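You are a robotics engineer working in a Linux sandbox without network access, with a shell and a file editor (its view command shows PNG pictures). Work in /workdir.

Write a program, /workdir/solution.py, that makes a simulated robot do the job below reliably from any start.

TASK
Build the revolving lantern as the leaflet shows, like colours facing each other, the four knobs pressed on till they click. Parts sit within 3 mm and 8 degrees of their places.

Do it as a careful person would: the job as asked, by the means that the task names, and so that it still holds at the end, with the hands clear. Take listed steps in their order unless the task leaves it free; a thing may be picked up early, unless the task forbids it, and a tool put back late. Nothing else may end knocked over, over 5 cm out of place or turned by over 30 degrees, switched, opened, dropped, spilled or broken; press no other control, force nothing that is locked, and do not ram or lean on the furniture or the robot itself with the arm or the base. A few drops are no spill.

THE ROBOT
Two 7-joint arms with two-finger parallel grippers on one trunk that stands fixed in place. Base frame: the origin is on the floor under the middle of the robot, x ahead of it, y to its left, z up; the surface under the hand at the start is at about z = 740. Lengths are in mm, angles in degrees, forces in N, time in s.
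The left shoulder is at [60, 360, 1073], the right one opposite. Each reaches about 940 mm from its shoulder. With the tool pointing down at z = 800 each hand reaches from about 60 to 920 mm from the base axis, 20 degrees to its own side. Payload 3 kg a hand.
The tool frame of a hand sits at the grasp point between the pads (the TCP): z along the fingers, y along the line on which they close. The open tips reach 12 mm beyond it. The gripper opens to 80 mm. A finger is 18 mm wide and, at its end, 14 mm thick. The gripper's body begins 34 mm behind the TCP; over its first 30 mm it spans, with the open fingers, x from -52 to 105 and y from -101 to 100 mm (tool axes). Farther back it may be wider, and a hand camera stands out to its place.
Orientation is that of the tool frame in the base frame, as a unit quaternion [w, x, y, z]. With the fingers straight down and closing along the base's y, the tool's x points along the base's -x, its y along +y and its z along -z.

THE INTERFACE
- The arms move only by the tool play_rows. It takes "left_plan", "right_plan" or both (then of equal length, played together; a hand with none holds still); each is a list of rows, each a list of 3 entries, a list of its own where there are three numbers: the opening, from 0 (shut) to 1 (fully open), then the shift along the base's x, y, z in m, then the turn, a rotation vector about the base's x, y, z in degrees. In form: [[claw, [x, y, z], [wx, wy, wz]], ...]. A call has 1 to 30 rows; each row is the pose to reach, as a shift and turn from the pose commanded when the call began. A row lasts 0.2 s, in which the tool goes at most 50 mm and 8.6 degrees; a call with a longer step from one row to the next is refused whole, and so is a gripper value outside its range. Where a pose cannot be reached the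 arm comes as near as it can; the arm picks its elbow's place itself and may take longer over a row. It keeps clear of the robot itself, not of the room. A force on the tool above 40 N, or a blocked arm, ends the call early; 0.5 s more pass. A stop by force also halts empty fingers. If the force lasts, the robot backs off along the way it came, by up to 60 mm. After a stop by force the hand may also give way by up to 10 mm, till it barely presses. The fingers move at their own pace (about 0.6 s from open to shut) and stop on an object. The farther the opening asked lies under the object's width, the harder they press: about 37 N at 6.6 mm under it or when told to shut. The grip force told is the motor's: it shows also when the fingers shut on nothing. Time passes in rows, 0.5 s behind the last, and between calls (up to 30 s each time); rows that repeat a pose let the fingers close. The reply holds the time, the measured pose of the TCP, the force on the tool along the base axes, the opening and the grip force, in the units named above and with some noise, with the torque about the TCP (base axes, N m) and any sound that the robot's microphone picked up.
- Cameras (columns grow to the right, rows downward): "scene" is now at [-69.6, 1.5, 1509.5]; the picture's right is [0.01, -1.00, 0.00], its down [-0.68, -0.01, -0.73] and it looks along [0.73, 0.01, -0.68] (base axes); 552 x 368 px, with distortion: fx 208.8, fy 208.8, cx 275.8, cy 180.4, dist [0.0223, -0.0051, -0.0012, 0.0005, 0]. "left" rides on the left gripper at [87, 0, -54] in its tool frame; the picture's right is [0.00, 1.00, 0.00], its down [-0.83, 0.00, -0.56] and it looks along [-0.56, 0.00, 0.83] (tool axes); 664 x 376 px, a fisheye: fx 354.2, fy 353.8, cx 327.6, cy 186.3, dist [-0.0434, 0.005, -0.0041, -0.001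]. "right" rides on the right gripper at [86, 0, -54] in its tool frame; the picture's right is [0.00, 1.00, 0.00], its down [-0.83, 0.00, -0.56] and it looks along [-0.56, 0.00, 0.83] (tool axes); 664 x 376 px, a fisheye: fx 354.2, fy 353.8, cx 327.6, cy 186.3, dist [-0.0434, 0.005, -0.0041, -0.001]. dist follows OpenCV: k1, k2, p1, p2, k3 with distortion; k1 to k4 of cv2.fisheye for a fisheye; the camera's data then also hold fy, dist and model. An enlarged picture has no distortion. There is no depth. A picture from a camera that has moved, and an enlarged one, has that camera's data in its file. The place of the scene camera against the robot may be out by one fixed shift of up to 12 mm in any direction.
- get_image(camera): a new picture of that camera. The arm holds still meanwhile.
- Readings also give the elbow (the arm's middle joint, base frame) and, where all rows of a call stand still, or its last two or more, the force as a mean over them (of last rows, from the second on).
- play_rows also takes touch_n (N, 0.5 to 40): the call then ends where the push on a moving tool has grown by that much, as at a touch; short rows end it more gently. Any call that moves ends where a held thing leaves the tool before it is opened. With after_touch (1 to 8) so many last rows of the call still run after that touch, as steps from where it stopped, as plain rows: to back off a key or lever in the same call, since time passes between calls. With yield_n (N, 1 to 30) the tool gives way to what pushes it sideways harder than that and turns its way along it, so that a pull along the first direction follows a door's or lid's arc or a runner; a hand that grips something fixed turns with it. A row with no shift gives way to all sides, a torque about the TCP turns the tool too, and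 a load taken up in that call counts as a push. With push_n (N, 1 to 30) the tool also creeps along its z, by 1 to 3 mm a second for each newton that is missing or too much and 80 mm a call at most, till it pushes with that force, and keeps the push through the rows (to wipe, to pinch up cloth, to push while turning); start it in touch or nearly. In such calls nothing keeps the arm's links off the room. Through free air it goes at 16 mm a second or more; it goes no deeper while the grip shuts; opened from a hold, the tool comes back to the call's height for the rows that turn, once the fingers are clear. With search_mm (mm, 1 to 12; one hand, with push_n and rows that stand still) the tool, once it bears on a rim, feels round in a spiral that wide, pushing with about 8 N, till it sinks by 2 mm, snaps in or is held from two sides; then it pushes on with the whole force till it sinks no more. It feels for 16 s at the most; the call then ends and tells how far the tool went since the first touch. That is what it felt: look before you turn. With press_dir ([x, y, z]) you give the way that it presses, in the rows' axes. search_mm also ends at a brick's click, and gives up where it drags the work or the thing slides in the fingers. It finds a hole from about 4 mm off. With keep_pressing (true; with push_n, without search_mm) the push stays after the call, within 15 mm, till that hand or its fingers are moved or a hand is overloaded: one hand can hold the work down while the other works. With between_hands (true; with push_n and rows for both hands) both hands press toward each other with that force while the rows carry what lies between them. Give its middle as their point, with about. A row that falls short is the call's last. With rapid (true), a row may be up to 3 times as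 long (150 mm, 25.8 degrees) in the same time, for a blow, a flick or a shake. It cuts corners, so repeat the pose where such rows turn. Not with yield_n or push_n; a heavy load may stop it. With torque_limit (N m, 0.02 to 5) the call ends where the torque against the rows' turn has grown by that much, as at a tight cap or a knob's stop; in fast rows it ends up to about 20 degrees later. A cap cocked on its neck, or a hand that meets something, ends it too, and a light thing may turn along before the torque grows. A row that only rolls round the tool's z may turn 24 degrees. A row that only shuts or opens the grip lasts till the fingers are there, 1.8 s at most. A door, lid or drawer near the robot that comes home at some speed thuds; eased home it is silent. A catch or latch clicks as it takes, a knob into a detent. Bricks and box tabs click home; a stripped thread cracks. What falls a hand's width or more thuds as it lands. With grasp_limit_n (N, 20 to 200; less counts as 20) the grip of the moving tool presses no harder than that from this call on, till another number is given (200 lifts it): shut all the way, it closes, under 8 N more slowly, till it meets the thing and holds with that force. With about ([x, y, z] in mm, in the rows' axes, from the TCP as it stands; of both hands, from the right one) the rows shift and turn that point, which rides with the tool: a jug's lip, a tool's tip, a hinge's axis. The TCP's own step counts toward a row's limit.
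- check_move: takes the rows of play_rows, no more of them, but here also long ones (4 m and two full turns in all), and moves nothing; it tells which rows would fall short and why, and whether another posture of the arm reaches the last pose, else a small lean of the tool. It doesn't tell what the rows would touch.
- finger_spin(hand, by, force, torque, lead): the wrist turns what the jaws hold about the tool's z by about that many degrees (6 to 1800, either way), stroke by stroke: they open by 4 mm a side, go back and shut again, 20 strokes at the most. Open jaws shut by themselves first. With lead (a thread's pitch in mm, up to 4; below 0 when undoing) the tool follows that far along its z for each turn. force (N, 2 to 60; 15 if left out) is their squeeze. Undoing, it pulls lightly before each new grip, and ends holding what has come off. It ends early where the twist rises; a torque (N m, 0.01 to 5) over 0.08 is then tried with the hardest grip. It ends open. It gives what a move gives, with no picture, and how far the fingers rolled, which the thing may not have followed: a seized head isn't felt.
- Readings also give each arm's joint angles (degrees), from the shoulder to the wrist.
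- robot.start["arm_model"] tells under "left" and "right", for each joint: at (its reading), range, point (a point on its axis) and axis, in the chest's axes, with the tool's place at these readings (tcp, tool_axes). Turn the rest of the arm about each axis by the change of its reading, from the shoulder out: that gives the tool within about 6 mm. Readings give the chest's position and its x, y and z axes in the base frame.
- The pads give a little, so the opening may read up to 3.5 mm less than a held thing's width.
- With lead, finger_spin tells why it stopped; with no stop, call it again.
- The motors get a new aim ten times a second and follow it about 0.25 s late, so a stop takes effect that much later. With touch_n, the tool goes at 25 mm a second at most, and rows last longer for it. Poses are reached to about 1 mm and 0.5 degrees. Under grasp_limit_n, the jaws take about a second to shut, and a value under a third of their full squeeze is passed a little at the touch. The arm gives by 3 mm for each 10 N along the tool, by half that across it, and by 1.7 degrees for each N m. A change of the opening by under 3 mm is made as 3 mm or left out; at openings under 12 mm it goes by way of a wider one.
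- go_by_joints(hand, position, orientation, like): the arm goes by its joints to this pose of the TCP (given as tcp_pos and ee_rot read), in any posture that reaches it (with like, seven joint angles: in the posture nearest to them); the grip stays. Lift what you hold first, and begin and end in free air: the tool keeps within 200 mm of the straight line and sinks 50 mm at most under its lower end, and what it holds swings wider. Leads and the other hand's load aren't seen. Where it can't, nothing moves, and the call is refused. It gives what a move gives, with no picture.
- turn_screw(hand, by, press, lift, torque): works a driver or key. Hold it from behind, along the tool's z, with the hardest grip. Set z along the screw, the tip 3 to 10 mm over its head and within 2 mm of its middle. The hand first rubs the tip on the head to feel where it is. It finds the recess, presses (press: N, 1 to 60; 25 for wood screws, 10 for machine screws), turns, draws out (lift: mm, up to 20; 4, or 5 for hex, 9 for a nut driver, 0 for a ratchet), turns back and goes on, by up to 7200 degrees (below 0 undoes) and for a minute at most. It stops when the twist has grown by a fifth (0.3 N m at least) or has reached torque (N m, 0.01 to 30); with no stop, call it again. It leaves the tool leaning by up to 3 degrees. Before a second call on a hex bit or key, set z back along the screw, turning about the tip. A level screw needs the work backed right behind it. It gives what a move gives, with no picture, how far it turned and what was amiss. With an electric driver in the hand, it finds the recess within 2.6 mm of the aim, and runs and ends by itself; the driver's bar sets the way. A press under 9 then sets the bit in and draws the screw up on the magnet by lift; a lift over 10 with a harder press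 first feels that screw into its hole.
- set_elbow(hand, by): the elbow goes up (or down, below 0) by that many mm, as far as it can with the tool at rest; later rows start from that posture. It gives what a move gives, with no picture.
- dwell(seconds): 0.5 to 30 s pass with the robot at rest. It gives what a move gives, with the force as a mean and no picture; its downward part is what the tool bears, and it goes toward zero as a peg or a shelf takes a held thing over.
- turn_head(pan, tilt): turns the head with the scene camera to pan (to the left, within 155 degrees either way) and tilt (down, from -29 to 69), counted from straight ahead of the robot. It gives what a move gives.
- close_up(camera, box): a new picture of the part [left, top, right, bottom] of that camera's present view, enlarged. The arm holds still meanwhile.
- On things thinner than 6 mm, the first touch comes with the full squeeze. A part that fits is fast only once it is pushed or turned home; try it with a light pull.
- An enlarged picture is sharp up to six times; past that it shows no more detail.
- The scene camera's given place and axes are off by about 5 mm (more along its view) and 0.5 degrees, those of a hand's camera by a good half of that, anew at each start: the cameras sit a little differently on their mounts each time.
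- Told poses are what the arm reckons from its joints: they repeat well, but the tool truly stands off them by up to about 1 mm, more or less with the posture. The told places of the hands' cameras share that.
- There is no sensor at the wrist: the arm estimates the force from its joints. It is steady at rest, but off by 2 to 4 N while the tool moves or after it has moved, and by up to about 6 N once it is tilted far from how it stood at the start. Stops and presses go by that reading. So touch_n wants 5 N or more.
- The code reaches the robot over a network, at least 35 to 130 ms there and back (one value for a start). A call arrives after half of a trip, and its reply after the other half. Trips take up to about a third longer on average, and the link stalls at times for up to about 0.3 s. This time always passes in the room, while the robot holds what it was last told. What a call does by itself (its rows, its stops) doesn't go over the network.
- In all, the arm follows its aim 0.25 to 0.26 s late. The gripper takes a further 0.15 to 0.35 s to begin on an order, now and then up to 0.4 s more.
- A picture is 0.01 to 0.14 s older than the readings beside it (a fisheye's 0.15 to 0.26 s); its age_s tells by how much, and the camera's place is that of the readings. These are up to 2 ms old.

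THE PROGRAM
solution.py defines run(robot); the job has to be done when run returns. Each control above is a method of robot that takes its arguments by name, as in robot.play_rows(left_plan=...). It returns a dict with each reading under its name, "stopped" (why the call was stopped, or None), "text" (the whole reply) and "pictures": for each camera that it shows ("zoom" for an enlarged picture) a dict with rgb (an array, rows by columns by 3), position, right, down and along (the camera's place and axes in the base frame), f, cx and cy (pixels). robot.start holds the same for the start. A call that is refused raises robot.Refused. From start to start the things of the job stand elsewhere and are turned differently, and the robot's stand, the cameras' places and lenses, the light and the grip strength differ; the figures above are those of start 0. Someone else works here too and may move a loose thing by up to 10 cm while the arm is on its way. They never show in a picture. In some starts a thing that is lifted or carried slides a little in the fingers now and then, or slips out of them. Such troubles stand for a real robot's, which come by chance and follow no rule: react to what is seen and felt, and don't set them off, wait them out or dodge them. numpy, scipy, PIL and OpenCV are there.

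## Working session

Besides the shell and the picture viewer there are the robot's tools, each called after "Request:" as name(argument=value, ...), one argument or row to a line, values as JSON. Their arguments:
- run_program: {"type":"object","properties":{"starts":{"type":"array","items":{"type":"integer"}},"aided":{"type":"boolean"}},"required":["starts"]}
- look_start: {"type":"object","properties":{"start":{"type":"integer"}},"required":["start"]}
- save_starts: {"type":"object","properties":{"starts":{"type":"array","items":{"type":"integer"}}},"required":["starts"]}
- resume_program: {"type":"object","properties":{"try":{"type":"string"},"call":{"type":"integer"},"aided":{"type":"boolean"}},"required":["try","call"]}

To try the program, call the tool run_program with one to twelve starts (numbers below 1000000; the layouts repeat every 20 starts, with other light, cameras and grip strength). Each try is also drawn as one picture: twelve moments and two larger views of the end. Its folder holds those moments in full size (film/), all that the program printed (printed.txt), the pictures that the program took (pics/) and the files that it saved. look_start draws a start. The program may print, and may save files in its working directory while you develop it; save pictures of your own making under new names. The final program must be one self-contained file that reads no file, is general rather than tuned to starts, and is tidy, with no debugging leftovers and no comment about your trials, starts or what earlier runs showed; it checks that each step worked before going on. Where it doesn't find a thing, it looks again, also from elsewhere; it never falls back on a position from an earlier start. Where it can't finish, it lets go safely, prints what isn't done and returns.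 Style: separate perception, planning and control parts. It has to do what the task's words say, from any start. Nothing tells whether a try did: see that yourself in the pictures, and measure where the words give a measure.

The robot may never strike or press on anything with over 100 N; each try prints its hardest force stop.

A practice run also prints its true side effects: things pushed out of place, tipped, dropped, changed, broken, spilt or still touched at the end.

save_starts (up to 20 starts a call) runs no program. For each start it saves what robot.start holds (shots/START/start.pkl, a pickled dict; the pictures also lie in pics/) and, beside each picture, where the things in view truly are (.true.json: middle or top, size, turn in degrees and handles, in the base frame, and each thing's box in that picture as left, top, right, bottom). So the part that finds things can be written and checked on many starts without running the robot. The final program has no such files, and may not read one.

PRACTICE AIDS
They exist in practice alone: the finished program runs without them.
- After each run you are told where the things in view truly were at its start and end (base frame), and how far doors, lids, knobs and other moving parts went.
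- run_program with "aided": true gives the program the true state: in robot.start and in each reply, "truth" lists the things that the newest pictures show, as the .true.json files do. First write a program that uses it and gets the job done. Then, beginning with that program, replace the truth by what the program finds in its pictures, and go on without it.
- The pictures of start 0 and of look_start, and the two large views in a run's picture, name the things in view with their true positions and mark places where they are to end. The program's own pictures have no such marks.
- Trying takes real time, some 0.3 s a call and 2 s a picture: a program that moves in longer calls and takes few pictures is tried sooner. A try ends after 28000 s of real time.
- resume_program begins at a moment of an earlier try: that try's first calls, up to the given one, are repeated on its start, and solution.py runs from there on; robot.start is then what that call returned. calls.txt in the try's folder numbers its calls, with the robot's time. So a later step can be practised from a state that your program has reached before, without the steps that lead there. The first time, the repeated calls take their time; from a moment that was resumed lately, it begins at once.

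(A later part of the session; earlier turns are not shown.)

```bash
cd /workdir && cat src/f_planning.py
```

```text
# =============================================================================
# Planning: reach, clearance, grasps and paths
# =============================================================================

class ArmModel:
    """Kinematics of one arm, for many poses at once."""

    STRETCH_LIMIT = 42.0
    # Balls that fill the forearm: how far inward of the wrist and back from it each lies, and its radius.
    FOREARM_BALLS = ((0, 0, 64), (40, 0, 60), (78, 0, 58), (78, 60, 50), (72, 120, 48), (50, 175, 56), (10, 230, 68))

    def __init__(self, start, side):
        self.side, model = side, start["arm_model"][side]
        chest = pose(start["chest position"], axes=np.array(start["chest axes"], float).T)
        self.zero = np.array(model["at"], float)
        self.limits = np.array(model["range"], float)
        self.limits[3, 0] = self.STRETCH_LIMIT
        self.points = moved(chest, model["point"])
        self.axes = unit(np.array(model["axis"], float) @ chest[:3, :3].T)
        self.tool = chest @ pose(model["tcp"], axes=np.array(model["tool_axes"], float).T)
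        self.shoulder = self.points[0]
        self.sense = np.sign(self.axes[0, 2])

    def forward(self, joints):
        """Tool positions and axes, and each joint's point and axis."""
        axes, shift = np.tile(np.eye(3), (len(joints), 1, 1)), np.zeros((len(joints), 3))
        points, directions = [], []
        for k in range(7):
            points.append(axes @ self.points[k] + shift)
            directions.append(axes @ self.axes[k])
            axes = axes @ turn(np.outer(joints[:, k] - self.zero[k], self.axes[k]))
            shift = points[-1] - axes @ self.points[k]
        return axes @ self.tool[:3, 3] + shift, axes @ self.tool[:3, :3], np.stack(points, 1), np.stack(directions, 1)

    def bearing(self, tool):
        return bearing_of(tool[:3, 3] - self.shoulder)

    def heading(self, tool):
        """The tool's yaw, counted the way round that the last joint can go."""
        middle = self.bearing(tool) - self.sense * self.limits[6].mean()
        return middle + wrapped(np.degrees(np.arctan2(-tool[0, 1], tool[1, 1])) - middle)

    def solve(self, tools):
        """Elbow-up postures for the tool poses, and the degrees left to the nearest joint limit."""
        tools = np.array(tools)
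        bearings = np.array([self.bearing(tool) for tool in tools])
        rolls = bearings - np.array([self.heading(tool) for tool in tools])
        joints = np.tile([0.0, 25, 0, 105, 0, 50, 0], (len(tools), 1))
        joints[:, 0], joints[:, 6] = self.sense * bearings, self.sense * rolls
        low, high = self.limits.T
        for _ in range(30):
            position, axes, points, directions = self.forward(joints)
            twist = Rotation.from_matrix(tools[:, :3, :3] @ axes.transpose(0, 2, 1)).as_rotvec()
            error = np.concatenate([(tools[:, :3, 3] - position) / 300, twist], 1)
            rates = np.concatenate([np.cross(directions, position[:, None] - points) / 300, directions], 2)
            wish = np.maximum(low + 30 - joints, 0) - np.maximum(joints - high + 30, 0)
            wish[:, 2] -= joints[:, 2] * 0.5
            wish = np.radians(wish) * 0.4
            rest = error - np.einsum("bjk,bj->bk", rates, wish)
            gram = rates.transpose(0, 2, 1) @ rates + 2e-4 * np.eye(6)
            step = np.degrees(wish + (rates @ np.linalg.solve(gram, rest[..., None]))[..., 0])
            joints = joints + step * np.minimum(1, 20 / np.abs(step).max(1, keepdims=True).clip(1e-9))
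            joints[:, 3] = np.maximum(joints[:, 3], self.STRETCH_LIMIT - 10)
        spare = np.minimum(joints - low, high - joints).min(1)
        return joints, np.where(np.linalg.norm(error, axis=1) < 0.01, spare, -99.0)

    def detour(self, start, end):
        """How far the tool strays while the joints go straight between two postures that share its pose."""
        first, middle, last = self.forward(np.linspace(start, end, 3))[0]
        return np.linalg.norm(middle - (first + last) / 2)

    def forearm(self, joints):
        """Points along the underside of the wrist and forearm."""
        _, _, points, directions = self.forward(joints)
        wrist = points[:, 5]
        inward, back = -np.sign(self.shoulder[1]) * directions[:, 5], unit(points[:, 3] - wrist)
        radii, angles = np.sqrt(np.linspace(0, 1, 160)), np.arange(160) * np.pi * (3 - np.sqrt(5))
        bowl = np.c_[radii * np.cos(angles), radii * np.sin(angles), -np.sqrt(1 - radii ** 2)]
        return np.concatenate([(wrist + aside * inward + behind * back)[:, None] + radius * bowl
                               for aside, behind, radius in self.FOREARM_BALLS], axis=1)


def box_skin(low, high, step=6.0):
    ticks = [np.linspace(a, b, int((b - a) / step) + 2) for a, b in zip(low, high)]
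    grid = np.stack(np.meshgrid(*ticks), -1).reshape(-1, 3)
    return grid[np.any(np.isclose(grid, low) | np.isclose(grid, high), axis=1)]


def tube_skin(radius, low, high, step=8.0):
    angles = np.linspace(0, 2 * np.pi, int(2 * np.pi * radius / step), endpoint=False)
    return np.array([(radius * np.cos(a), radius * np.sin(a), z) for a in angles for z in np.arange(low, high, step)])


HAND_SKIN = np.concatenate([
    box_skin((-19, -102, -70), (19, 102, -34)), box_skin((-23, -102, -126), (23, 104, -70), 8),
    box_skin((-52, -17, -80), (-19, 17, -42)), box_skin((76, -13, -78), (108, 13, -44)),
    box_skin((19, -6, -96), (80, 6, -70)), box_skin((-27, -92, -152), (27, -40, -110), 8),
    tube_skin(33, -108, -86), tube_skin(46, -240, -104)])


FINGER_TIP, POISE = 12.0, 5.0


def finger_skin(width):
    finger = box_skin((-9.5, 0, -34), (9.5, 14.5, FINGER_TIP), 4)
    finger[:, 1] += width / 2 + np.interp(-finger[:, 2], (6, 23), (0, 11.5))
    return np.concatenate([finger, finger * (1, -1, 1)])


def mesh_skin(mesh, step=8.0):
    return np.concatenate([box_skin(rings.min((0, 1)), rings.max((0, 1)) + 1e-3, step) for rings, _ in mesh.pieces])


class Relief:
    """The heights of everything on the table, widened by several margins.

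    Above the level `cruise` a hand is safe even from things that somebody has moved.
    """

    CELL, ORIGIN, SHAPE = 1.5, np.array([300.0, -650.0]), (600, 900)
    MARGINS = (1.5, 3.0, 4.5, 6.0, 9.0, 12.0, 18.0)

    def __init__(self, bodies):
        heights = np.zeros(self.SHAPE, np.float32)
        pieces = [moved(at, rings).reshape(-1, 3) for mesh, at in bodies for rings, _ in mesh.pieces]
        for piece in sorted(pieces, key=lambda corners: corners[:, 2].max()):
            cells = np.rint((piece[:, 1::-1] - self.ORIGIN[::-1]) / self.CELL).astype(np.int32)
            cv2.fillConvexPoly(heights, cv2.convexHull(cells), float(piece[:, 2].max()))
        self.cruise = 9 + max(moved(at, mesh.corners)[:, 2].max() for mesh, at in bodies if mesh is not LEAFLET.mesh)
        self.layers = {}
        for margin in self.MARGINS:
            size = 2 * int(margin / self.CELL) + 1
            wider = cv2.dilate(heights, cv2.getStructuringElement(cv2.MORPH_ELLIPSE, (size, size)))
            self.layers[margin] = np.maximum(wider + margin / 2, TABLE_Z + 1.0)

    def lift(self, points, margin):
        """How far each set of points has to rise to keep this margin."""
        cells = np.rint((points[..., :2] - self.ORIGIN) / self.CELL).astype(int).clip(0, np.array(self.SHAPE) - 1)
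        return (self.layers[margin][cells[..., 0], cells[..., 1]] - points[..., 2]).max(-1)

    def climb(self, points):
        """How far each set of points has to rise to the cruising level."""
        return self.cruise - points[..., 2].min(-1)

    def clearance(self, points):
        return max([0.0] + list(itertools.takewhile(lambda margin: self.lift(points, margin) <= 0, self.MARGINS)))


def likenesses(kind, at):
    """The poses in which a part looks the same as at `at`."""
    return [at @ pose(yaw=angle) for angle in np.arange(0, 360, kind.period or 15)]


def grasp_of(kind, point, pitch):
    return pose(point, axes=tool_axes(kind.grip_yaw, pitch))


@dataclass
class Stance:
    """A tool pose, the part's pose that goes with it, and how comfortable it is (1 at best, below 0 unusable)."""
    tool: np.ndarray
    part: np.ndarray
    ease: float


def best_stance(model, relief, parts, grasp, opening, rise):
    """Among equivalent poses of a part, the one where the hand has most room and reach, also `rise` mm higher."""
    skin = np.concatenate([HAND_SKIN, finger_skin(opening)])
    tools = [part @ grasp for part in parts]
    usable = [k for k, tool in enumerate(tools) if abs(tool[2, 1]) < 0.15 and tool[2, 2] < -0.45
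              and (HAND_SKIN @ tool[2, :3]).min() + tool[2, 3] > TABLE_Z + 5]
    best = Stance(tools[0], parts[0], -9.0)
    if not usable:
        return best
    joints, spare = model.solve([raised(tools[k], height) for height in (0, rise) for k in usable])
    for k, joint_spare, forearm in zip(usable, spare.reshape(2, -1).min(0), model.forearm(joints)):
        if joint_spare < 0:
            continue
        room = relief.clearance(np.concatenate([moved(tools[k], skin), forearm]))
        # Turned a little outward, the hand lets the other hand's camera see between its fingers.
        twist = abs(wrapped(model.heading(tools[k]) + 0.35 * model.bearing(tools[k])))
        ease = min((room - 2) / 7, joint_spare / 18, 1.0) - twist / 2000
        if ease > best.ease:
            best = Stance(tools[k], parts[k], ease)
    return best


@dataclass
class Grip:
    """How the jaws take a part. `hold` is the part's pose in the tool frame once they are shut."""
    stance: Stance
    hold: np.ndarray
    opening: float
    widths: tuple             # the least and the most that the shut jaws may read


def upright_grips(model, relief, part):
    kind = part.kind
    for point, pitch in itertools.product(kind.grips, kind.pitches):
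        grasp = grasp_of(kind, point, pitch)
        stance = best_stance(model, relief, likenesses(kind, part.at), grasp, kind.opening, 70)
        yield Grip(stance, inverse(grasp), kind.opening, jaw_readings(kind.width))


def jaw_readings(width):
    return max(width - 3.8, 1.0), width + 2.5


def fits_in_hand(kind, hold):
    skin = moved(inverse(hold), HAND_SKIN)
    return not any(np.all((skin > rings.min((0, 1)) - 3) & (skin < rings.max((0, 1)) + 3), axis=1).any()
                   for rings, _ in kind.mesh.pieces)


def crosswise_grips(model, relief, part, pitches, skews=(0,), asides=(0,)):
    """Grips across a fallen part, in another order after each miss. Jaws that come askew turn it square."""
    kind = part.kind
    ends = [part.at, kind.end_for_end(part.at)] if kind is POST else [part.at]
    roll = np.radians(wrapped(yaw_of(inverse(levelled(part.at)) @ part.at), kind.period)) if kind.period else 0
    for aside, skew, (height, width), pitch, at, facing in itertools.product(
            asides, skews, kind.stations, np.roll(pitches, -part.misses), ends, (0, 180)):
        point, slant = moved(at, (0, 0, height)), np.radians(min(abs(skew), 80))
        across = width * (np.cos(roll) + abs(np.sin(roll))) / np.cos(slant) + 19 * np.tan(slant)
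        opening = max(min(across, 2 * kind.mesh.radius) + 12, 18)
        tool = pose(point, bearing_of(at[:3, 2]) + facing + skew) @ pose((aside, 0, 0), axes=tool_axes(0, pitch))
        fingers = moved(tool, finger_skin(opening))
        tool = raised(tool, max(relief.lift(fingers, 3.0) + 0.8, 0))
        bite = 2 * point[2] - tool[2, 3] - fingers[:, 2].min()
        hold = inverse(tool) @ pose(point, skew) @ pose(-point) @ levelled(at)
        if opening <= 80 and bite > 3.5 and fits_in_hand(kind, hold):
            stance = best_stance(model, relief, [part.at], inverse(part.at) @ tool, opening, 150)
            yield Grip(stance, hold, opening, (2.0, opening - 3) if skew else jaw_readings(width))


def righting_grips(model, relief, part):
    return crosswise_grips(model, relief, part, (-45, 28, -52, 22, -38, 35, -60, 45, -30, 15))


def rescuing_grips(model, relief, part):
    pitches, skews = (0, 20, -20, -42), (0, 25, -25, 48, -48)
    if part.kind.height > 40:
        return crosswise_grips(model, relief, part, pitches + (28, -55), skews)
    return crosswise_grips(model, relief, part, pitches, skews + (70, -70, 90), asides=(0, -4, 4, -8, 8))


def fingertip_grips(model, relief, part):
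    """Shut fingertips poised just above a fallen part, to bear on it."""
    for (height, width), pitch in itertools.product(part.kind.stations[::-1], (0, 15, 26, -20, -35, -50)):
        crown = moved(part.at, (0, 0, height)) + (width / 2 + POISE) * UP
        for yaw in bearing_of(part.at[:3, 2]) + np.arange(0, 360, 30) if width > 10 else ():
            tool = pose(crown, axes=tool_axes(yaw, pitch)) @ pose((-9 * np.sign(pitch), 0, -FINGER_TIP))
            hold = inverse(tool) @ part.at
            yield Grip(best_stance(model, relief, [part.at], inverse(hold), 0, 150), hold, 0.0, (-1.0, 2.0))


@dataclass
class Transfer:
    """How one hand takes a part and sets it down."""
    side: str
    part: Thing
    grip: Grip
    place: Stance

    @property
    def ease(self):
        return min(self.grip.stance.ease, self.place.ease)


@dataclass
class Drag:
    """How one hand shifts a part without lifting it."""
    side: str
    part: Thing
    grip: Grip
    shift: np.ndarray


def best_place(model, relief, goals, hold, opening, rise, enough=0.25):
    """`goals` are lists of equivalent poses of a held part; gives the first easy stance, else the least cramped."""
    stances = []
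    for goal in goals:
        stances.append(best_stance(model, relief, goal, inverse(hold), opening, rise))
        if stances[-1].ease > enough:
            break
    return max(stances, key=lambda stance: stance.ease)


def plan_transfer(models, bench, parts, goals, rise, grips=upright_grips):
    """The first comfortable transfer of one of the parts to one of the goals, else the least cramped, else None."""
    best, goal = None, goals[0][0]
    for part in sorted(parts, key=lambda part: (part.misses // 2, distance(part.at, goal))):
        relief = Relief(bench.bodies(without=part))
        for model in sorted(models, key=lambda model: -model.shoulder[1] * (part.at[1, 3] + 0.3 * goal[1, 3] - 20)):
            for grip in grips(model, relief, part):
                if grip.stance.ease > (best.ease if best else 0):
                    place = best_place(model, relief, goals, grip.hold, grip.opening, rise)
                    if place.ease > (best.ease if best else 0):
                        best = Transfer(model.side, part, grip, place)
                if best and best.ease > 0.5:
                    return best
            if best and best.ease > 0.25:
                return best
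    return best


def plan_step(models, bench):
    """A transfer for the leaflet's next step, or None."""
    kind, seats = bench.due()
    parts = [part for part in bench.at_rest() if part.kind is kind and not part.fallen]
    plans = (plan_transfer(models, bench, parts, [likenesses(kind, bench.base.at @ seat)], kind.entry + 12)
< truncated lines 313-382 >
...f plan_drag_out(models, bench, part):
    """A drag that brings a fallen part more into the open; a round one is only drawn along its axis."""
    base, others = footprint(*bench.base.body), [footprint(*body) for body in bench.surroundings(part)]

    def merit(shift):
        outline = footprint(part.kind.mesh, shifted(part.at, shift))
        room = min(gap_between(outline, base), 110) + min(30, *[gap_between(outline, other) for other in others])
        out_of_place = max(outline[:, 0].mean() - 740, 0) + 5 * max(540 - outline[:, 0].min(), 0)
        return room - out_of_place - 0.3 * np.linalg.norm(shift)

    bearings = bearing_of(part.at[:3, 2]) + np.arange(0, 360, 15 if part.kind.period else 180)
    shifts = [moved(pose(yaw=bearing), (length, 0, 0)) for bearing in bearings for length in (30, 60, 100, 150)]
    shifts = [shift for shift in shifts if footprint(*part.body)[:, 0].min() + shift[0] > 500]
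    return plan_drag(models, bench, part, sorted(shifts, key=merit, reverse=True), fingertip_grips)


def plan_draw_panel(models, bench):
    """A drag along its slot that brings a far panel within reach of the next step, or None."""
    kind, _ = bench.due()
    panels = [part for part in bench.at_rest() if part.kind is kind and kind in PANELS and part.rack]
    for panel, overhang in itertools.product(panels, PANEL_OVERHANGS):
        along = -panel.rack.at[:3, 0] * np.sign(panel.rack.at[0, 0])
        shift = (overhang - (panel.at - panel.rack.at)[:3, 3] @ along) * along
        if plan_step(models, bench.imagine_shift(panel, shift)):
            if drag := plan_drag(models, bench, panel, [shift], upright_grips):
                return drag
    return None


def plan_relay(models, bench):
    """A transfer that stands a part on the table so that the next step can take it from there, or None."""
    kind, seats = bench.due()
    for part in [part for part in bench.at_rest() if part.kind is kind and kind.stands and not part.fallen]:
        midway = (part.at[:2, 3] + (bench.base.at @ seats[0])[:2, 3]) / 2 - (150, 0)
        for spot in itertools.islice(free_spots(bench, part, [], midway), 12):
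            transfer = plan_transfer(models, bench, [part], [likenesses(kind, spot)], 30)
            if transfer and plan_step(models, bench.imagine(gone=[part], new=[Thing(kind, transfer.place.part)])):
                return transfer
    return None


def plan_release(model, bench, part, hold):
    """A pose in which the hand can leave its part: on a free spot, else where it was taken."""
    kind, relief = part.kind, Relief(bench.bodies())
    for spot in itertools.islice(free_spots(bench, part, [], part.at[:2, 3], gap=60), 12 * kind.stands):
        goals = ways_to_stand(kind, spot) + [ways_to_lie(kind, spot)]
        stance = best_place(model, relief, goals, hold, kind.opening, 30)
        if stance.ease > 0:
            return stance.part
    return part.at


def plan_route(model, relief, start, end, skin, steps=24):
    """Tool poses from start to end that pass over everything; `skin` is what the hand carries, in its frame."""
    share = np.linspace(0, 1, steps + 1)
    headings = model.heading(start), model.heading(end)
    leans = [pose(axes=turn([0, 0, -heading]) @ at[:3, :3]) for heading, at in zip(headings, (start, end))]
    line = [pose(blend(start, end, s)[:3, 3], np.interp(s, (0, 1), headings)) @ blend(*leans, s) for s in share]
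    from_ends = np.minimum(share, 1 - share) * (distance(start, end) + 2 * abs(headings[1] - headings[0]))
    margins = np.where(from_ends > 45, 18.0, 4.5)
    climbs = relief.climb(np.array([moved(at, skin) for at in line]))
    inward = unit((model.shoulder - line[steps // 2][:3, 3]) * (1, 1, 0))
    best = None
    for ramp, bow in ((1, 0), (70, 0), (70, 40), (100, 80), (200, 130), (400, 190)):
        path = [shifted(at, bow * np.sin(np.pi * s) * inward) for at, s in zip(line, share)]
        forearms = model.forearm(model.solve(path)[0])
        needs = [relief.lift(np.concatenate([moved(at, skin), forearm]), margin)
                 for at, forearm, margin in zip(path, forearms, margins)]
        needs = np.maximum(needs, climbs * np.minimum(from_ends / ramp, 1)).clip(0)
        path = [raised(at, lift) for at, lift in zip(path, arch_over(ndimage.maximum_filter1d(needs, 3)))]
        spare = model.solve(path)[1].min()
        if best is None or spare > best[0]:
            best = spare, [start, *path, end]
        if spare > -4:
            break
    return best[1]


def arch_over(heights):
    """The lowest concave line that lies on or above the heights."""
    index, arch = np.arange(len(heights)), np.array(heights, float)
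    for first, last in itertools.combinations(index, 2):
        chord = np.interp(index, (first, last), (heights[first], heights[last]), left=0, right=0)
        arch = np.maximum(arch, chord)
    return arch


def viewpoint(camera_mount, target, reach, heading, pitch, off_axis=34.0):
    """The tool pose from which the hand's camera sees the target `reach` mm away, `off_axis` from the tool's z."""
    axes = tool_axes(heading, pitch)
    sight = reach * np.array([-np.sin(np.radians(off_axis)), 0, np.cos(np.radians(off_axis))])
    return pose(target - axes @ (camera_mount[:3, 3] + sight), axes=axes)


def in_sight(camera_mount, tool, target):
    """The tool pose, shifted on its level, from which the hand's camera has the target well within its picture."""
    sight = target - moved(tool, camera_mount[:3, 3])
    across, _, along = sight @ tool[:3, :3]
    angle = np.radians(np.clip(np.degrees(np.arctan2(-across, along)), 17, 44))
    ray, heading = tool[:3, :3] @ (-np.sin(angle), 0, np.cos(angle)), unit(tool[:3, 0] * (1, 1, 0))
    return shifted(tool, (sight - ray * sight[2] / min(ray[2], -0.4)) @ heading * heading)


def first_free(model, relief, tools, opening=80.0):
    """The first of these tool poses that the arm reaches with room to spare, or None."""
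    joints, spare = model.solve(tools)
    skin = np.concatenate([HAND_SKIN, finger_skin(opening)])
    for tool, joint_spare, forearm in zip(tools, spare, model.forearm(joints)):
        if joint_spare > 3 and relief.lift(np.concatenate([moved(tool, skin), forearm]), 18.0) <= 0:
            return tool
    return None


def footprint(mesh, at):
    """The outline, seen from above, of a thing."""
    return cv2.convexHull(moved(at, mesh.corners)[:, :2].astype(np.float32))[:, 0]


def gap_between(first, second):
    """How far apart two convex outlines are, at least; below 0 where they overlap."""
    sides = np.concatenate([outline - np.roll(outline, 1, axis=0) for outline in (first, second)])
    directions = unit(np.c_[sides[:, 1], -sides[:, 0]]).T
    a, b = first @ directions, second @ directions
    return float(np.maximum(a.min(0) - b.max(0), b.min(0) - a.max(0)).max())


def swept_by_base(start, end):
    corners = np.concatenate([footprint(BASE.mesh, blend(start, end, share)) for share in (0, 0.5, 1)])
    return cv2.convexHull(corners)[:, 0]


def reach_at_sites(models, bench, sites):
    """For each site of the base, the least joint degrees to spare in the remaining steps with posts and panels."""
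    worst = np.full(len(sites), 90.0)
    for kind, seat in bench.pending():
        if kind in (POST, *PANELS):
            model = models[0 if kind is POST else 1]
            grasp = grasp_of(kind, kind.grips[0], 25)
            tools = [at @ grasp for site in sites for at in likenesses(kind, raised(site @ seat, kind.entry + 10))]
            worst = np.minimum(worst, model.solve(tools)[1].reshape(len(sites), -1).max(1))
    return worst


def rehearse(models, bench):
    """The least ease with which the remaining posts and panels get from their racks to their seats."""
    worst = 1.0
    while bench.pending():
        kind, seats = bench.due()
        used, seat = [part for part in bench.loose if part.kind is kind][:1], seats[0]
        if kind in (POST, *PANELS) and any(part.kind is kind and part.rack for part in bench.at_rest()):
            transfer = plan_step(models, bench)
            if not transfer and (drag := plan_draw_panel(models, bench)):
                bench = bench.imagine_shift(drag.part, drag.shift)
                transfer = plan_step(models, bench)
            if not transfer:
                return -1.0
            used, worst = [transfer.part], min(worst, transfer.ease)
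            seat = inverse(bench.base.at) @ transfer.place.part
        bench = bench.imagine(gone=used, built=[Thing(kind, seat)])
    return worst


def middle_handles(bench):
    """(kind, pose in the base's frame) of what the base can be slid by without swinging: its boss, or the top."""
    tops = [(TOP, part.at) for part in bench.built if part.kind is TOP]
    return tops if any(part.kind is SPINDLE for part in bench.built) else [(BASE, pose())]


def leading_rod(base, way):
    return max(corner_seats(ROD_TOP - 2), key=lambda rod: moved(base, rod[:3, 3]) @ way)


def slid(bench, way, trail=120.0):
    """Where the base ends up when it is drawn along. Drawn by a rod, it swings in behind that rod like a cart."""
    base = bench.base.at
    if middle_handles(bench):
        return shifted(base, way)
    rod = moved(base, leading_rod(base, way)[:3, 3])
    swing = wrapped(bearing_of(way) - bearing_of(rod - base[:3, 3])) * (1 - np.exp(-np.linalg.norm(way) / trail))
    return pose(rod + way, swing) @ pose(-rod) @ base


def open_sites(bench):
    """(effort, site, things in the way) for the places where the base could be slid, the easiest first."""
    now = bench.base.at
    outlines = {thing: footprint(*thing.body) for thing in bench.fixtures + bench.at_rest()}
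    gaps_now = {thing: gap_between(footprint(*bench.base.body), outline) for thing, outline in outlines.items()}
    options = [(0.0, now, [])]
    for dx, dy in itertools.product(range(-260, 101, 13), range(-195, 196, 13)):
        site = slid(bench, np.array([dx, dy, 0.0]))
        if 630 < site[0, 3] < 780 and abs(site[1, 3]) < 100 and distance(site, now) > 20:
            swept, final = swept_by_base(now, site), footprint(BASE.mesh, site)
            in_way = [thing for thing, outline in outlines.items()
                      if gap_between(swept, outline) < min(10, gaps_now[thing] - 1)
                      or gap_between(final, outline) < (36 if thing.kind in (KNOB, LIGHT) else 18)]
            if all(thing.kind.stands and not thing.rack for thing in in_way):
                effort = np.hypot(dx, dy) / 80 + sum(0.5 if thing.kind is KNOB else 2.5 for thing in in_way)
                options.append((effort, site, in_way))
    return sorted(options, key=lambda option: option[0])


def plan_site(models, bench):
    """Where to build: a pose of the base within easy reach, near where it stands, and the things in its way."""
    options, tried = open_sites(bench), []
    for first in range(0, len(options), 20):
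        batch = options[first:first + 20]
        for (effort, site, in_way), spare in zip(batch, reach_at_sites(models, bench, [site for _, site, _ in batch])):
            if (spare > 9 and len(tried) < 10 and all(distance(site, other) > 20 for _, other, _ in tried)
                    and (not effort or plan_slide(models, bench.imagine(gone=in_way), site))):
                tried.append((rehearse(models, bench.imagine(site=site, gone=in_way)), site, in_way))
                if tried[-1][0] > 0.25:
                    return site, in_way
    return max(tried, key=lambda trial: trial[0], default=options[0])[1:]


def plan_room(models, bench, part):
    """A site of the base that leaves more room round a fallen part, and the things in its way; or None."""
    def room(site):
        return min(gap_between(footprint(BASE.mesh, site), footprint(*part.body)), 90)

    options = [(effort - room(site) / 20, site, in_way) for effort, site, in_way in open_sites(bench)
               if room(site) > room(bench.base.at) + 12 and not any(thing.fallen for thing in in_way)]
    return next(((site, in_way) for _, site, in_way in sorted(options, key=lambda option: option[0])[:30]
                 if plan_slide(models, bench.imagine(gone=in_way), site)), None)


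def plan_slide(models, bench, site):
    """The side, the grasp and its width for sliding the base: by a handle in its middle, else by a rod; or None."""
    base = bench.base.at
    ends = [(at, Relief(bench.imagine(site=at).bodies())) for at in (base, site)]
    handles = [([like @ grasp_of(kind, point, pitch) for point in kind.grips for pitch in kind.pitches
                 for like in likenesses(kind, at)], kind.width) for kind, at in middle_handles(bench)]
    if not any(part.kind is TOP for part in bench.built):
        rod = leading_rod(base, (site - base)[:3, 3])
        handles.append(([rod @ pose(axes=tool_axes(heading - yaw_of(base), pitch))
                         for pitch in (20, 35) for heading in (0, 30, -30)], 6.0))
    for grasps, width in handles:
        ways = []
        for model in models:
            spares = np.minimum(*[model.solve([at @ grasp for grasp in grasps])[1] for at, _ in ends])
            ways += [(min(spare, 15), model.side, grasp) for spare, grasp in zip(spares, grasps) if spare > 3]
        for _, side, grasp in sorted(ways, key=lambda way: -way[0]):
            model = next(model for model in models if model.side == side)
            if all(best_stance(model, relief, [at], grasp, width + 10, 60).ease > 0 for at, relief in ends):
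                return side, grasp, width
    return None


def plan_press(models, relief, knob_at):
    """The side and the tool pose with which shut fingertips rest on the tip of a knob, or None."""
    for pitch in (0, 10, 20, 30):
        touch = lengthwise(grasp_of(KNOB, (0, 0, KNOB.height), pitch), -FINGER_TIP)
        stances = {model.side: best_stance(model, relief, likenesses(KNOB, raised(knob_at, 12)), touch, 0, 30)
                   for model in models}
        side = max(stances, key=lambda side: stances[side].ease)
        if stances[side].ease > 0.2:
            return side, raised(stances[side].tool, -12)
    return None


def free_spots(bench, part, keep_out, near, gap=38.0):
    """Poses on the table, the nearest first and not close together, where a part can stand clear of everything else."""
    outlines = [footprint(*body) for body in bench.bodies(part)] + list(keep_out)
    yaw, taken = yaw_of(part.at) if part.kind is TOP else 0, []
    spots = [pose((x, y, TABLE_Z), yaw) for x in range(540, 760, 20) for y in range(-480, 560, 20)]
    for spot in sorted(spots, key=lambda spot: np.linalg.norm(spot[:2, 3] - near)):
        outline = footprint(part.kind.mesh, spot)
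        if (outline[:, 0].min() > 490 + gap and all(distance(spot, other) > 35 for other in taken)
                and all(gap_between(outline, other) > gap for other in outlines)):
            taken.append(spot)
            yield spot
```

```bash
cd /workdir && sed -n 310,385p src/f_planning.py; cat dev/f5.py; cat dev/common.py | head -60
```

```text
    kind, seats = bench.due()
    parts = [part for part in bench.at_rest() if part.kind is kind and not part.fallen]
    plans = (plan_transfer(models, bench, parts, [likenesses(kind, bench.base.at @ seat)], kind.entry + 12)
             for seat in seats)
    return next(filter(None, plans), None)


def plan_seat(model, bench, kind, hold):
    """The seat, in the base's frame, for a part that is in the hand; None if it is not due or cannot get there."""
    due, seats = bench.due()
    goals = [likenesses(kind, bench.base.at @ seat) for seat in seats]
    stance = best_place(model, Relief(bench.bodies()), goals, hold, kind.opening, kind.entry + 12, enough=0.0)
    return inverse(bench.base.at) @ stance.part if kind is due and stance.ease > -0.2 else None


def ways_to_stand(kind, spot):
    """Poses from which a part that is let go ends upright on the spot: square ones first, then tipped ones."""
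    return [[kind.resting(at @ leaning(tip)) for at in likenesses(kind, spot)]
            for tip in np.unique(np.linspace(0, kind.rights, 3))]


def ways_to_lie(kind, spot):
    middle = pose(-kind.mesh.centre)
    return [kind.resting(spot @ pose(yaw=yaw) @ leaning(90) @ middle) for yaw in range(0, 360, 30)]


def can_grip(models, bench, part, grips):
    relief = Relief(bench.bodies(without=part))
    return any(grip.stance.ease > 0 for model in models for grip in grips(model, relief, part))


def plan_stand(models, bench, part, keep_out=(), tries=12):
    """A transfer that stands a part, upright or fallen, on a free spot near it; or None."""
    grips = righting_grips if part.fallen else upright_grips
    if not can_grip(models, bench, part, grips):
        return None
    spots = itertools.islice(free_spots(bench, part, keep_out, part.at[:2, 3]), tries)
    plans = (plan_transfer(models, bench, [part], ways_to_stand(part.kind, spot), 30, grips) for spot in spots)
    return next(filter(None, plans), None)


def plan_rescue(models, bench, part, keep_out=()):
    """A transfer that lays a fallen part out in the open, in such a way that it can be stood up there; or None."""
    kind = part.kind
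    if not can_grip(models, bench, part, rescuing_grips):
        return None
    for spot in itertools.islice(free_spots(bench, part, keep_out, part.at[:2, 3], gap=85), 5):
        laid = [Thing(kind, at) for at in ways_to_lie(kind, spot)]
        goal = [thing.at for thing in laid
                if plan_stand(models, bench.imagine(gone=[part], new=[thing]), thing, tries=2)]
        transfer = goal and plan_transfer(models, bench, [part], [goal], 30, rescuing_grips)
        if transfer:
            return transfer
    return None


def plan_drag(models, bench, part, shifts, grips):
    """The first of these shifts that sweeps nothing else along and that a hand can follow with a grip; or None."""
    relief, now = Relief(bench.bodies(without=part)), footprint(*part.body)
    others = [footprint(*thing.body) for thing in [bench.base] + bench.fixtures + bench.at_rest()
              if thing not in (part, part.rack)]
    usable = [(model, grip) for model in models for grip in grips(model, relief, part) if grip.stance.ease > 0.1]
    for shift in shifts:
        swept = cv2.convexHull(np.concatenate([now, now + shift[:2]]).astype(np.float32))[:, 0]
        if all(gap_between(swept, other) > min(4, gap_between(now, other) - 1) for other in others):
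            for model, grip in sorted(usable, key=lambda pair: -round(pair[1].stance.ease * 2))[:12]:
                if all(best_stance(model, relief, [shifted(part.at, share * shift)], inverse(grip.hold), grip.opening,
                                   40).ease > 0 for share in (0.25, 0.5, 0.75, 1)):
                    return Drag(model.side, part, grip, shift)
    return None


def plan_drag_out(models, bench, part):
    """A drag that brings a fallen part more into the open; a round one is only drawn along its axis."""
    base, others = footprint(*bench.base.body), [footprint(*body) for body in bench.surroundings(part)]

# random fallen parts: which recovery plan serves?
exec(open('/workdir/dev/f4.py').read().split("if __name__")[0])
import functools
STAGE={'L':(LIGHT,(0,1)),'S':(SPINDLE,(2,)),'P':(POST,(4,5,6,7)),'K':(KNOB,(13,14,15,16))}
@functools.cache
def prepared(s):
    st=pickle.load(open(f'shots/{s}/start.pkl','rb')); b=bench_of(s); M=[ArmModel(st,k) for k in('left','right')]
    K=[p for p in b.loose if p.kind is KNOB]
    for i,p in enumerate(K):
        if p.at[0,3]==560: p.at=pose((575,-40-60*(i-2),740))
    was=b.base.at; site,way=plan_site(M,b); b.base.at=site
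    for t in way: t.at=next(free_spots(b,t,[swept_by_base(was,site)],t.at[:2,3]))
    return M,b
def case(key,n):
    g=np.random.default_rng(n); kind,stages=STAGE[key]; M,b0=prepared(int(n//5%20)); b=b0.imagine(); stage=g.choice(stages)
    for k,seat in STEPS[:stage]: b.build(min([p for p in b.loose if p.kind is k],key=lambda p:distance(p.at,b.base.at)),seat)
    old=min([p for p in b.loose if p.kind is kind],key=lambda p:distance(p.at,b.base.at)); b.loose.remove(old)
    outl=[footprint(*x) for x in b.bodies()]
    while True:
        xy=blend(old.at,b.base.at,g.uniform(0,0.8))[:2,3]+g.normal(size=2)*45
        at=kind.resting(pose((*xy,740),g.uniform(0,360))@leaning(90)@pose(-kind.mesh.centre))
        f=footprint(kind.mesh,at)
        if xy[0]>505 and all(gap_between(f,o)>0 for o in outl): break
    part=Thing(kind,at); b.loose.append(part)
    return M,b,part,gap_between(f,outl[0]),min(gap_between(f,o) for o in outl[1+len(b.built):])
def room(M,b,part):
    for k in range(2):
        r=plan_room(M,b,part)
        if not r: break
        b=b.imagine(site=r[0],gone=r[1])
        if plan_stand(M,b,part) or plan_rescue(M,b,part) or plan_drag_out(M,b,part): return 'room%d'%k
    return 'NONE%d'%k
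def solve(key,n):
    M,b,part,gl,go=case(key,n); t=time.process_time()
    how='stand' if plan_stand(M,b,part) else 'rescue' if plan_rescue(M,b,part) else 'drag' if plan_drag_out(M,b,part) else room(M,b,part)
    return n,how,time.process_time()-t,gl,go,moved(part.at,part.kind.mesh.centre)[:2],bearing_of(part.at[:3,2])
if __name__=='__main__':
    from multiprocessing import Pool
    with Pool(2) as pool:
      for key in sys.argv[1]:
        R=pool.map(functools.partial(solve,key),eval(sys.argv[2]),5)
        print(key,{h:(sum(r[1]==h for r in R),'%.0fs'%max([0]+[r[2] for r in R if r[1]==h])) for h in sorted({r[1] for r in R})})
        print('  ',' '.join('%d:%.0f/%.0f(%.0f,%.0f,%.0f)'%(r[0],r[3],r[4],*r[5],r[6]) for r in R if 'NONE' in r[1]),flush=True)
import sys,glob,json,pickle,time,os
sys.path.insert(0,'/workdir/dev'); import rect
for _f in sorted(glob.glob('/workdir/src/[a-z]_*.py')): exec(compile(open(_f).read(),_f,'exec'))
np.set_printoptions(precision=2,suppress=True,linewidth=200)
def overlay(view,bodies,up=1,count=900,col=(0,255,255)):
    im=cv2.resize((view.rgb[:,:,::-1]*300).clip(0,255).astype(np.uint8),None,fx=up,fy=up,interpolation=cv2.INTER_CUBIC)
    for k,(m,at) in enumerate(bodies):
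        if not view.shows(moved(at,m.corners)).any(): continue
        o=Outline(view,m,at,bodies[:k]+bodies[k+1:],count)
        for p,c in zip(o.pixels,o.coloured):
            q=np.rint((p+.5)*up-.5).astype(int); im[q[1],q[0]]=col if c else (255,0,255)
    return im
KINDS={'lantern base':BASE,'lantern post':POST,'lantern panel':RED_PANEL,'tea light':LIGHT,'lantern spindle':SPINDLE,'shadow wheel':WHEEL,'lantern top':TOP,'lantern knob':KNOB}
def truth(s):
    seen={}
    for f in glob.glob(f'/workdir/shots/{s}/pics/*.true.json'):
        for t in json.load(open(f))['things']: seen[(t['name'],tuple(t['centre']))]=t
    return [(KINDS[t['name']],pose(t['centre'][:2]+[t['foot_top_z'][0]],t['yaw']+(0 if 'panel' in t['name'] else 90))) for t in seen.values()]
def load_ck(run,call=None):
    d=glob.glob('/workdir/runs/'+run+'*')[0]
    if call is None: call=max(int(f.split('ck')[-1][:-4]) for f in glob.glob(d+'/ck*.pkl'))
    class U(pickle.Unpickler):
        def persistent_load(s,p):
            if p=='robot': return None
            if isinstance(p,str): return globals()[p]
            c=globals()[p[0]]; o=s.seen.setdefault(p[1],c.__new__(c))
            if p[2] is not None: vars(o).update(p[2])
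            return o
    u=U(open(f'{d}/ck{call}.pkl','rb')); u.seen={}; return u.load()
```

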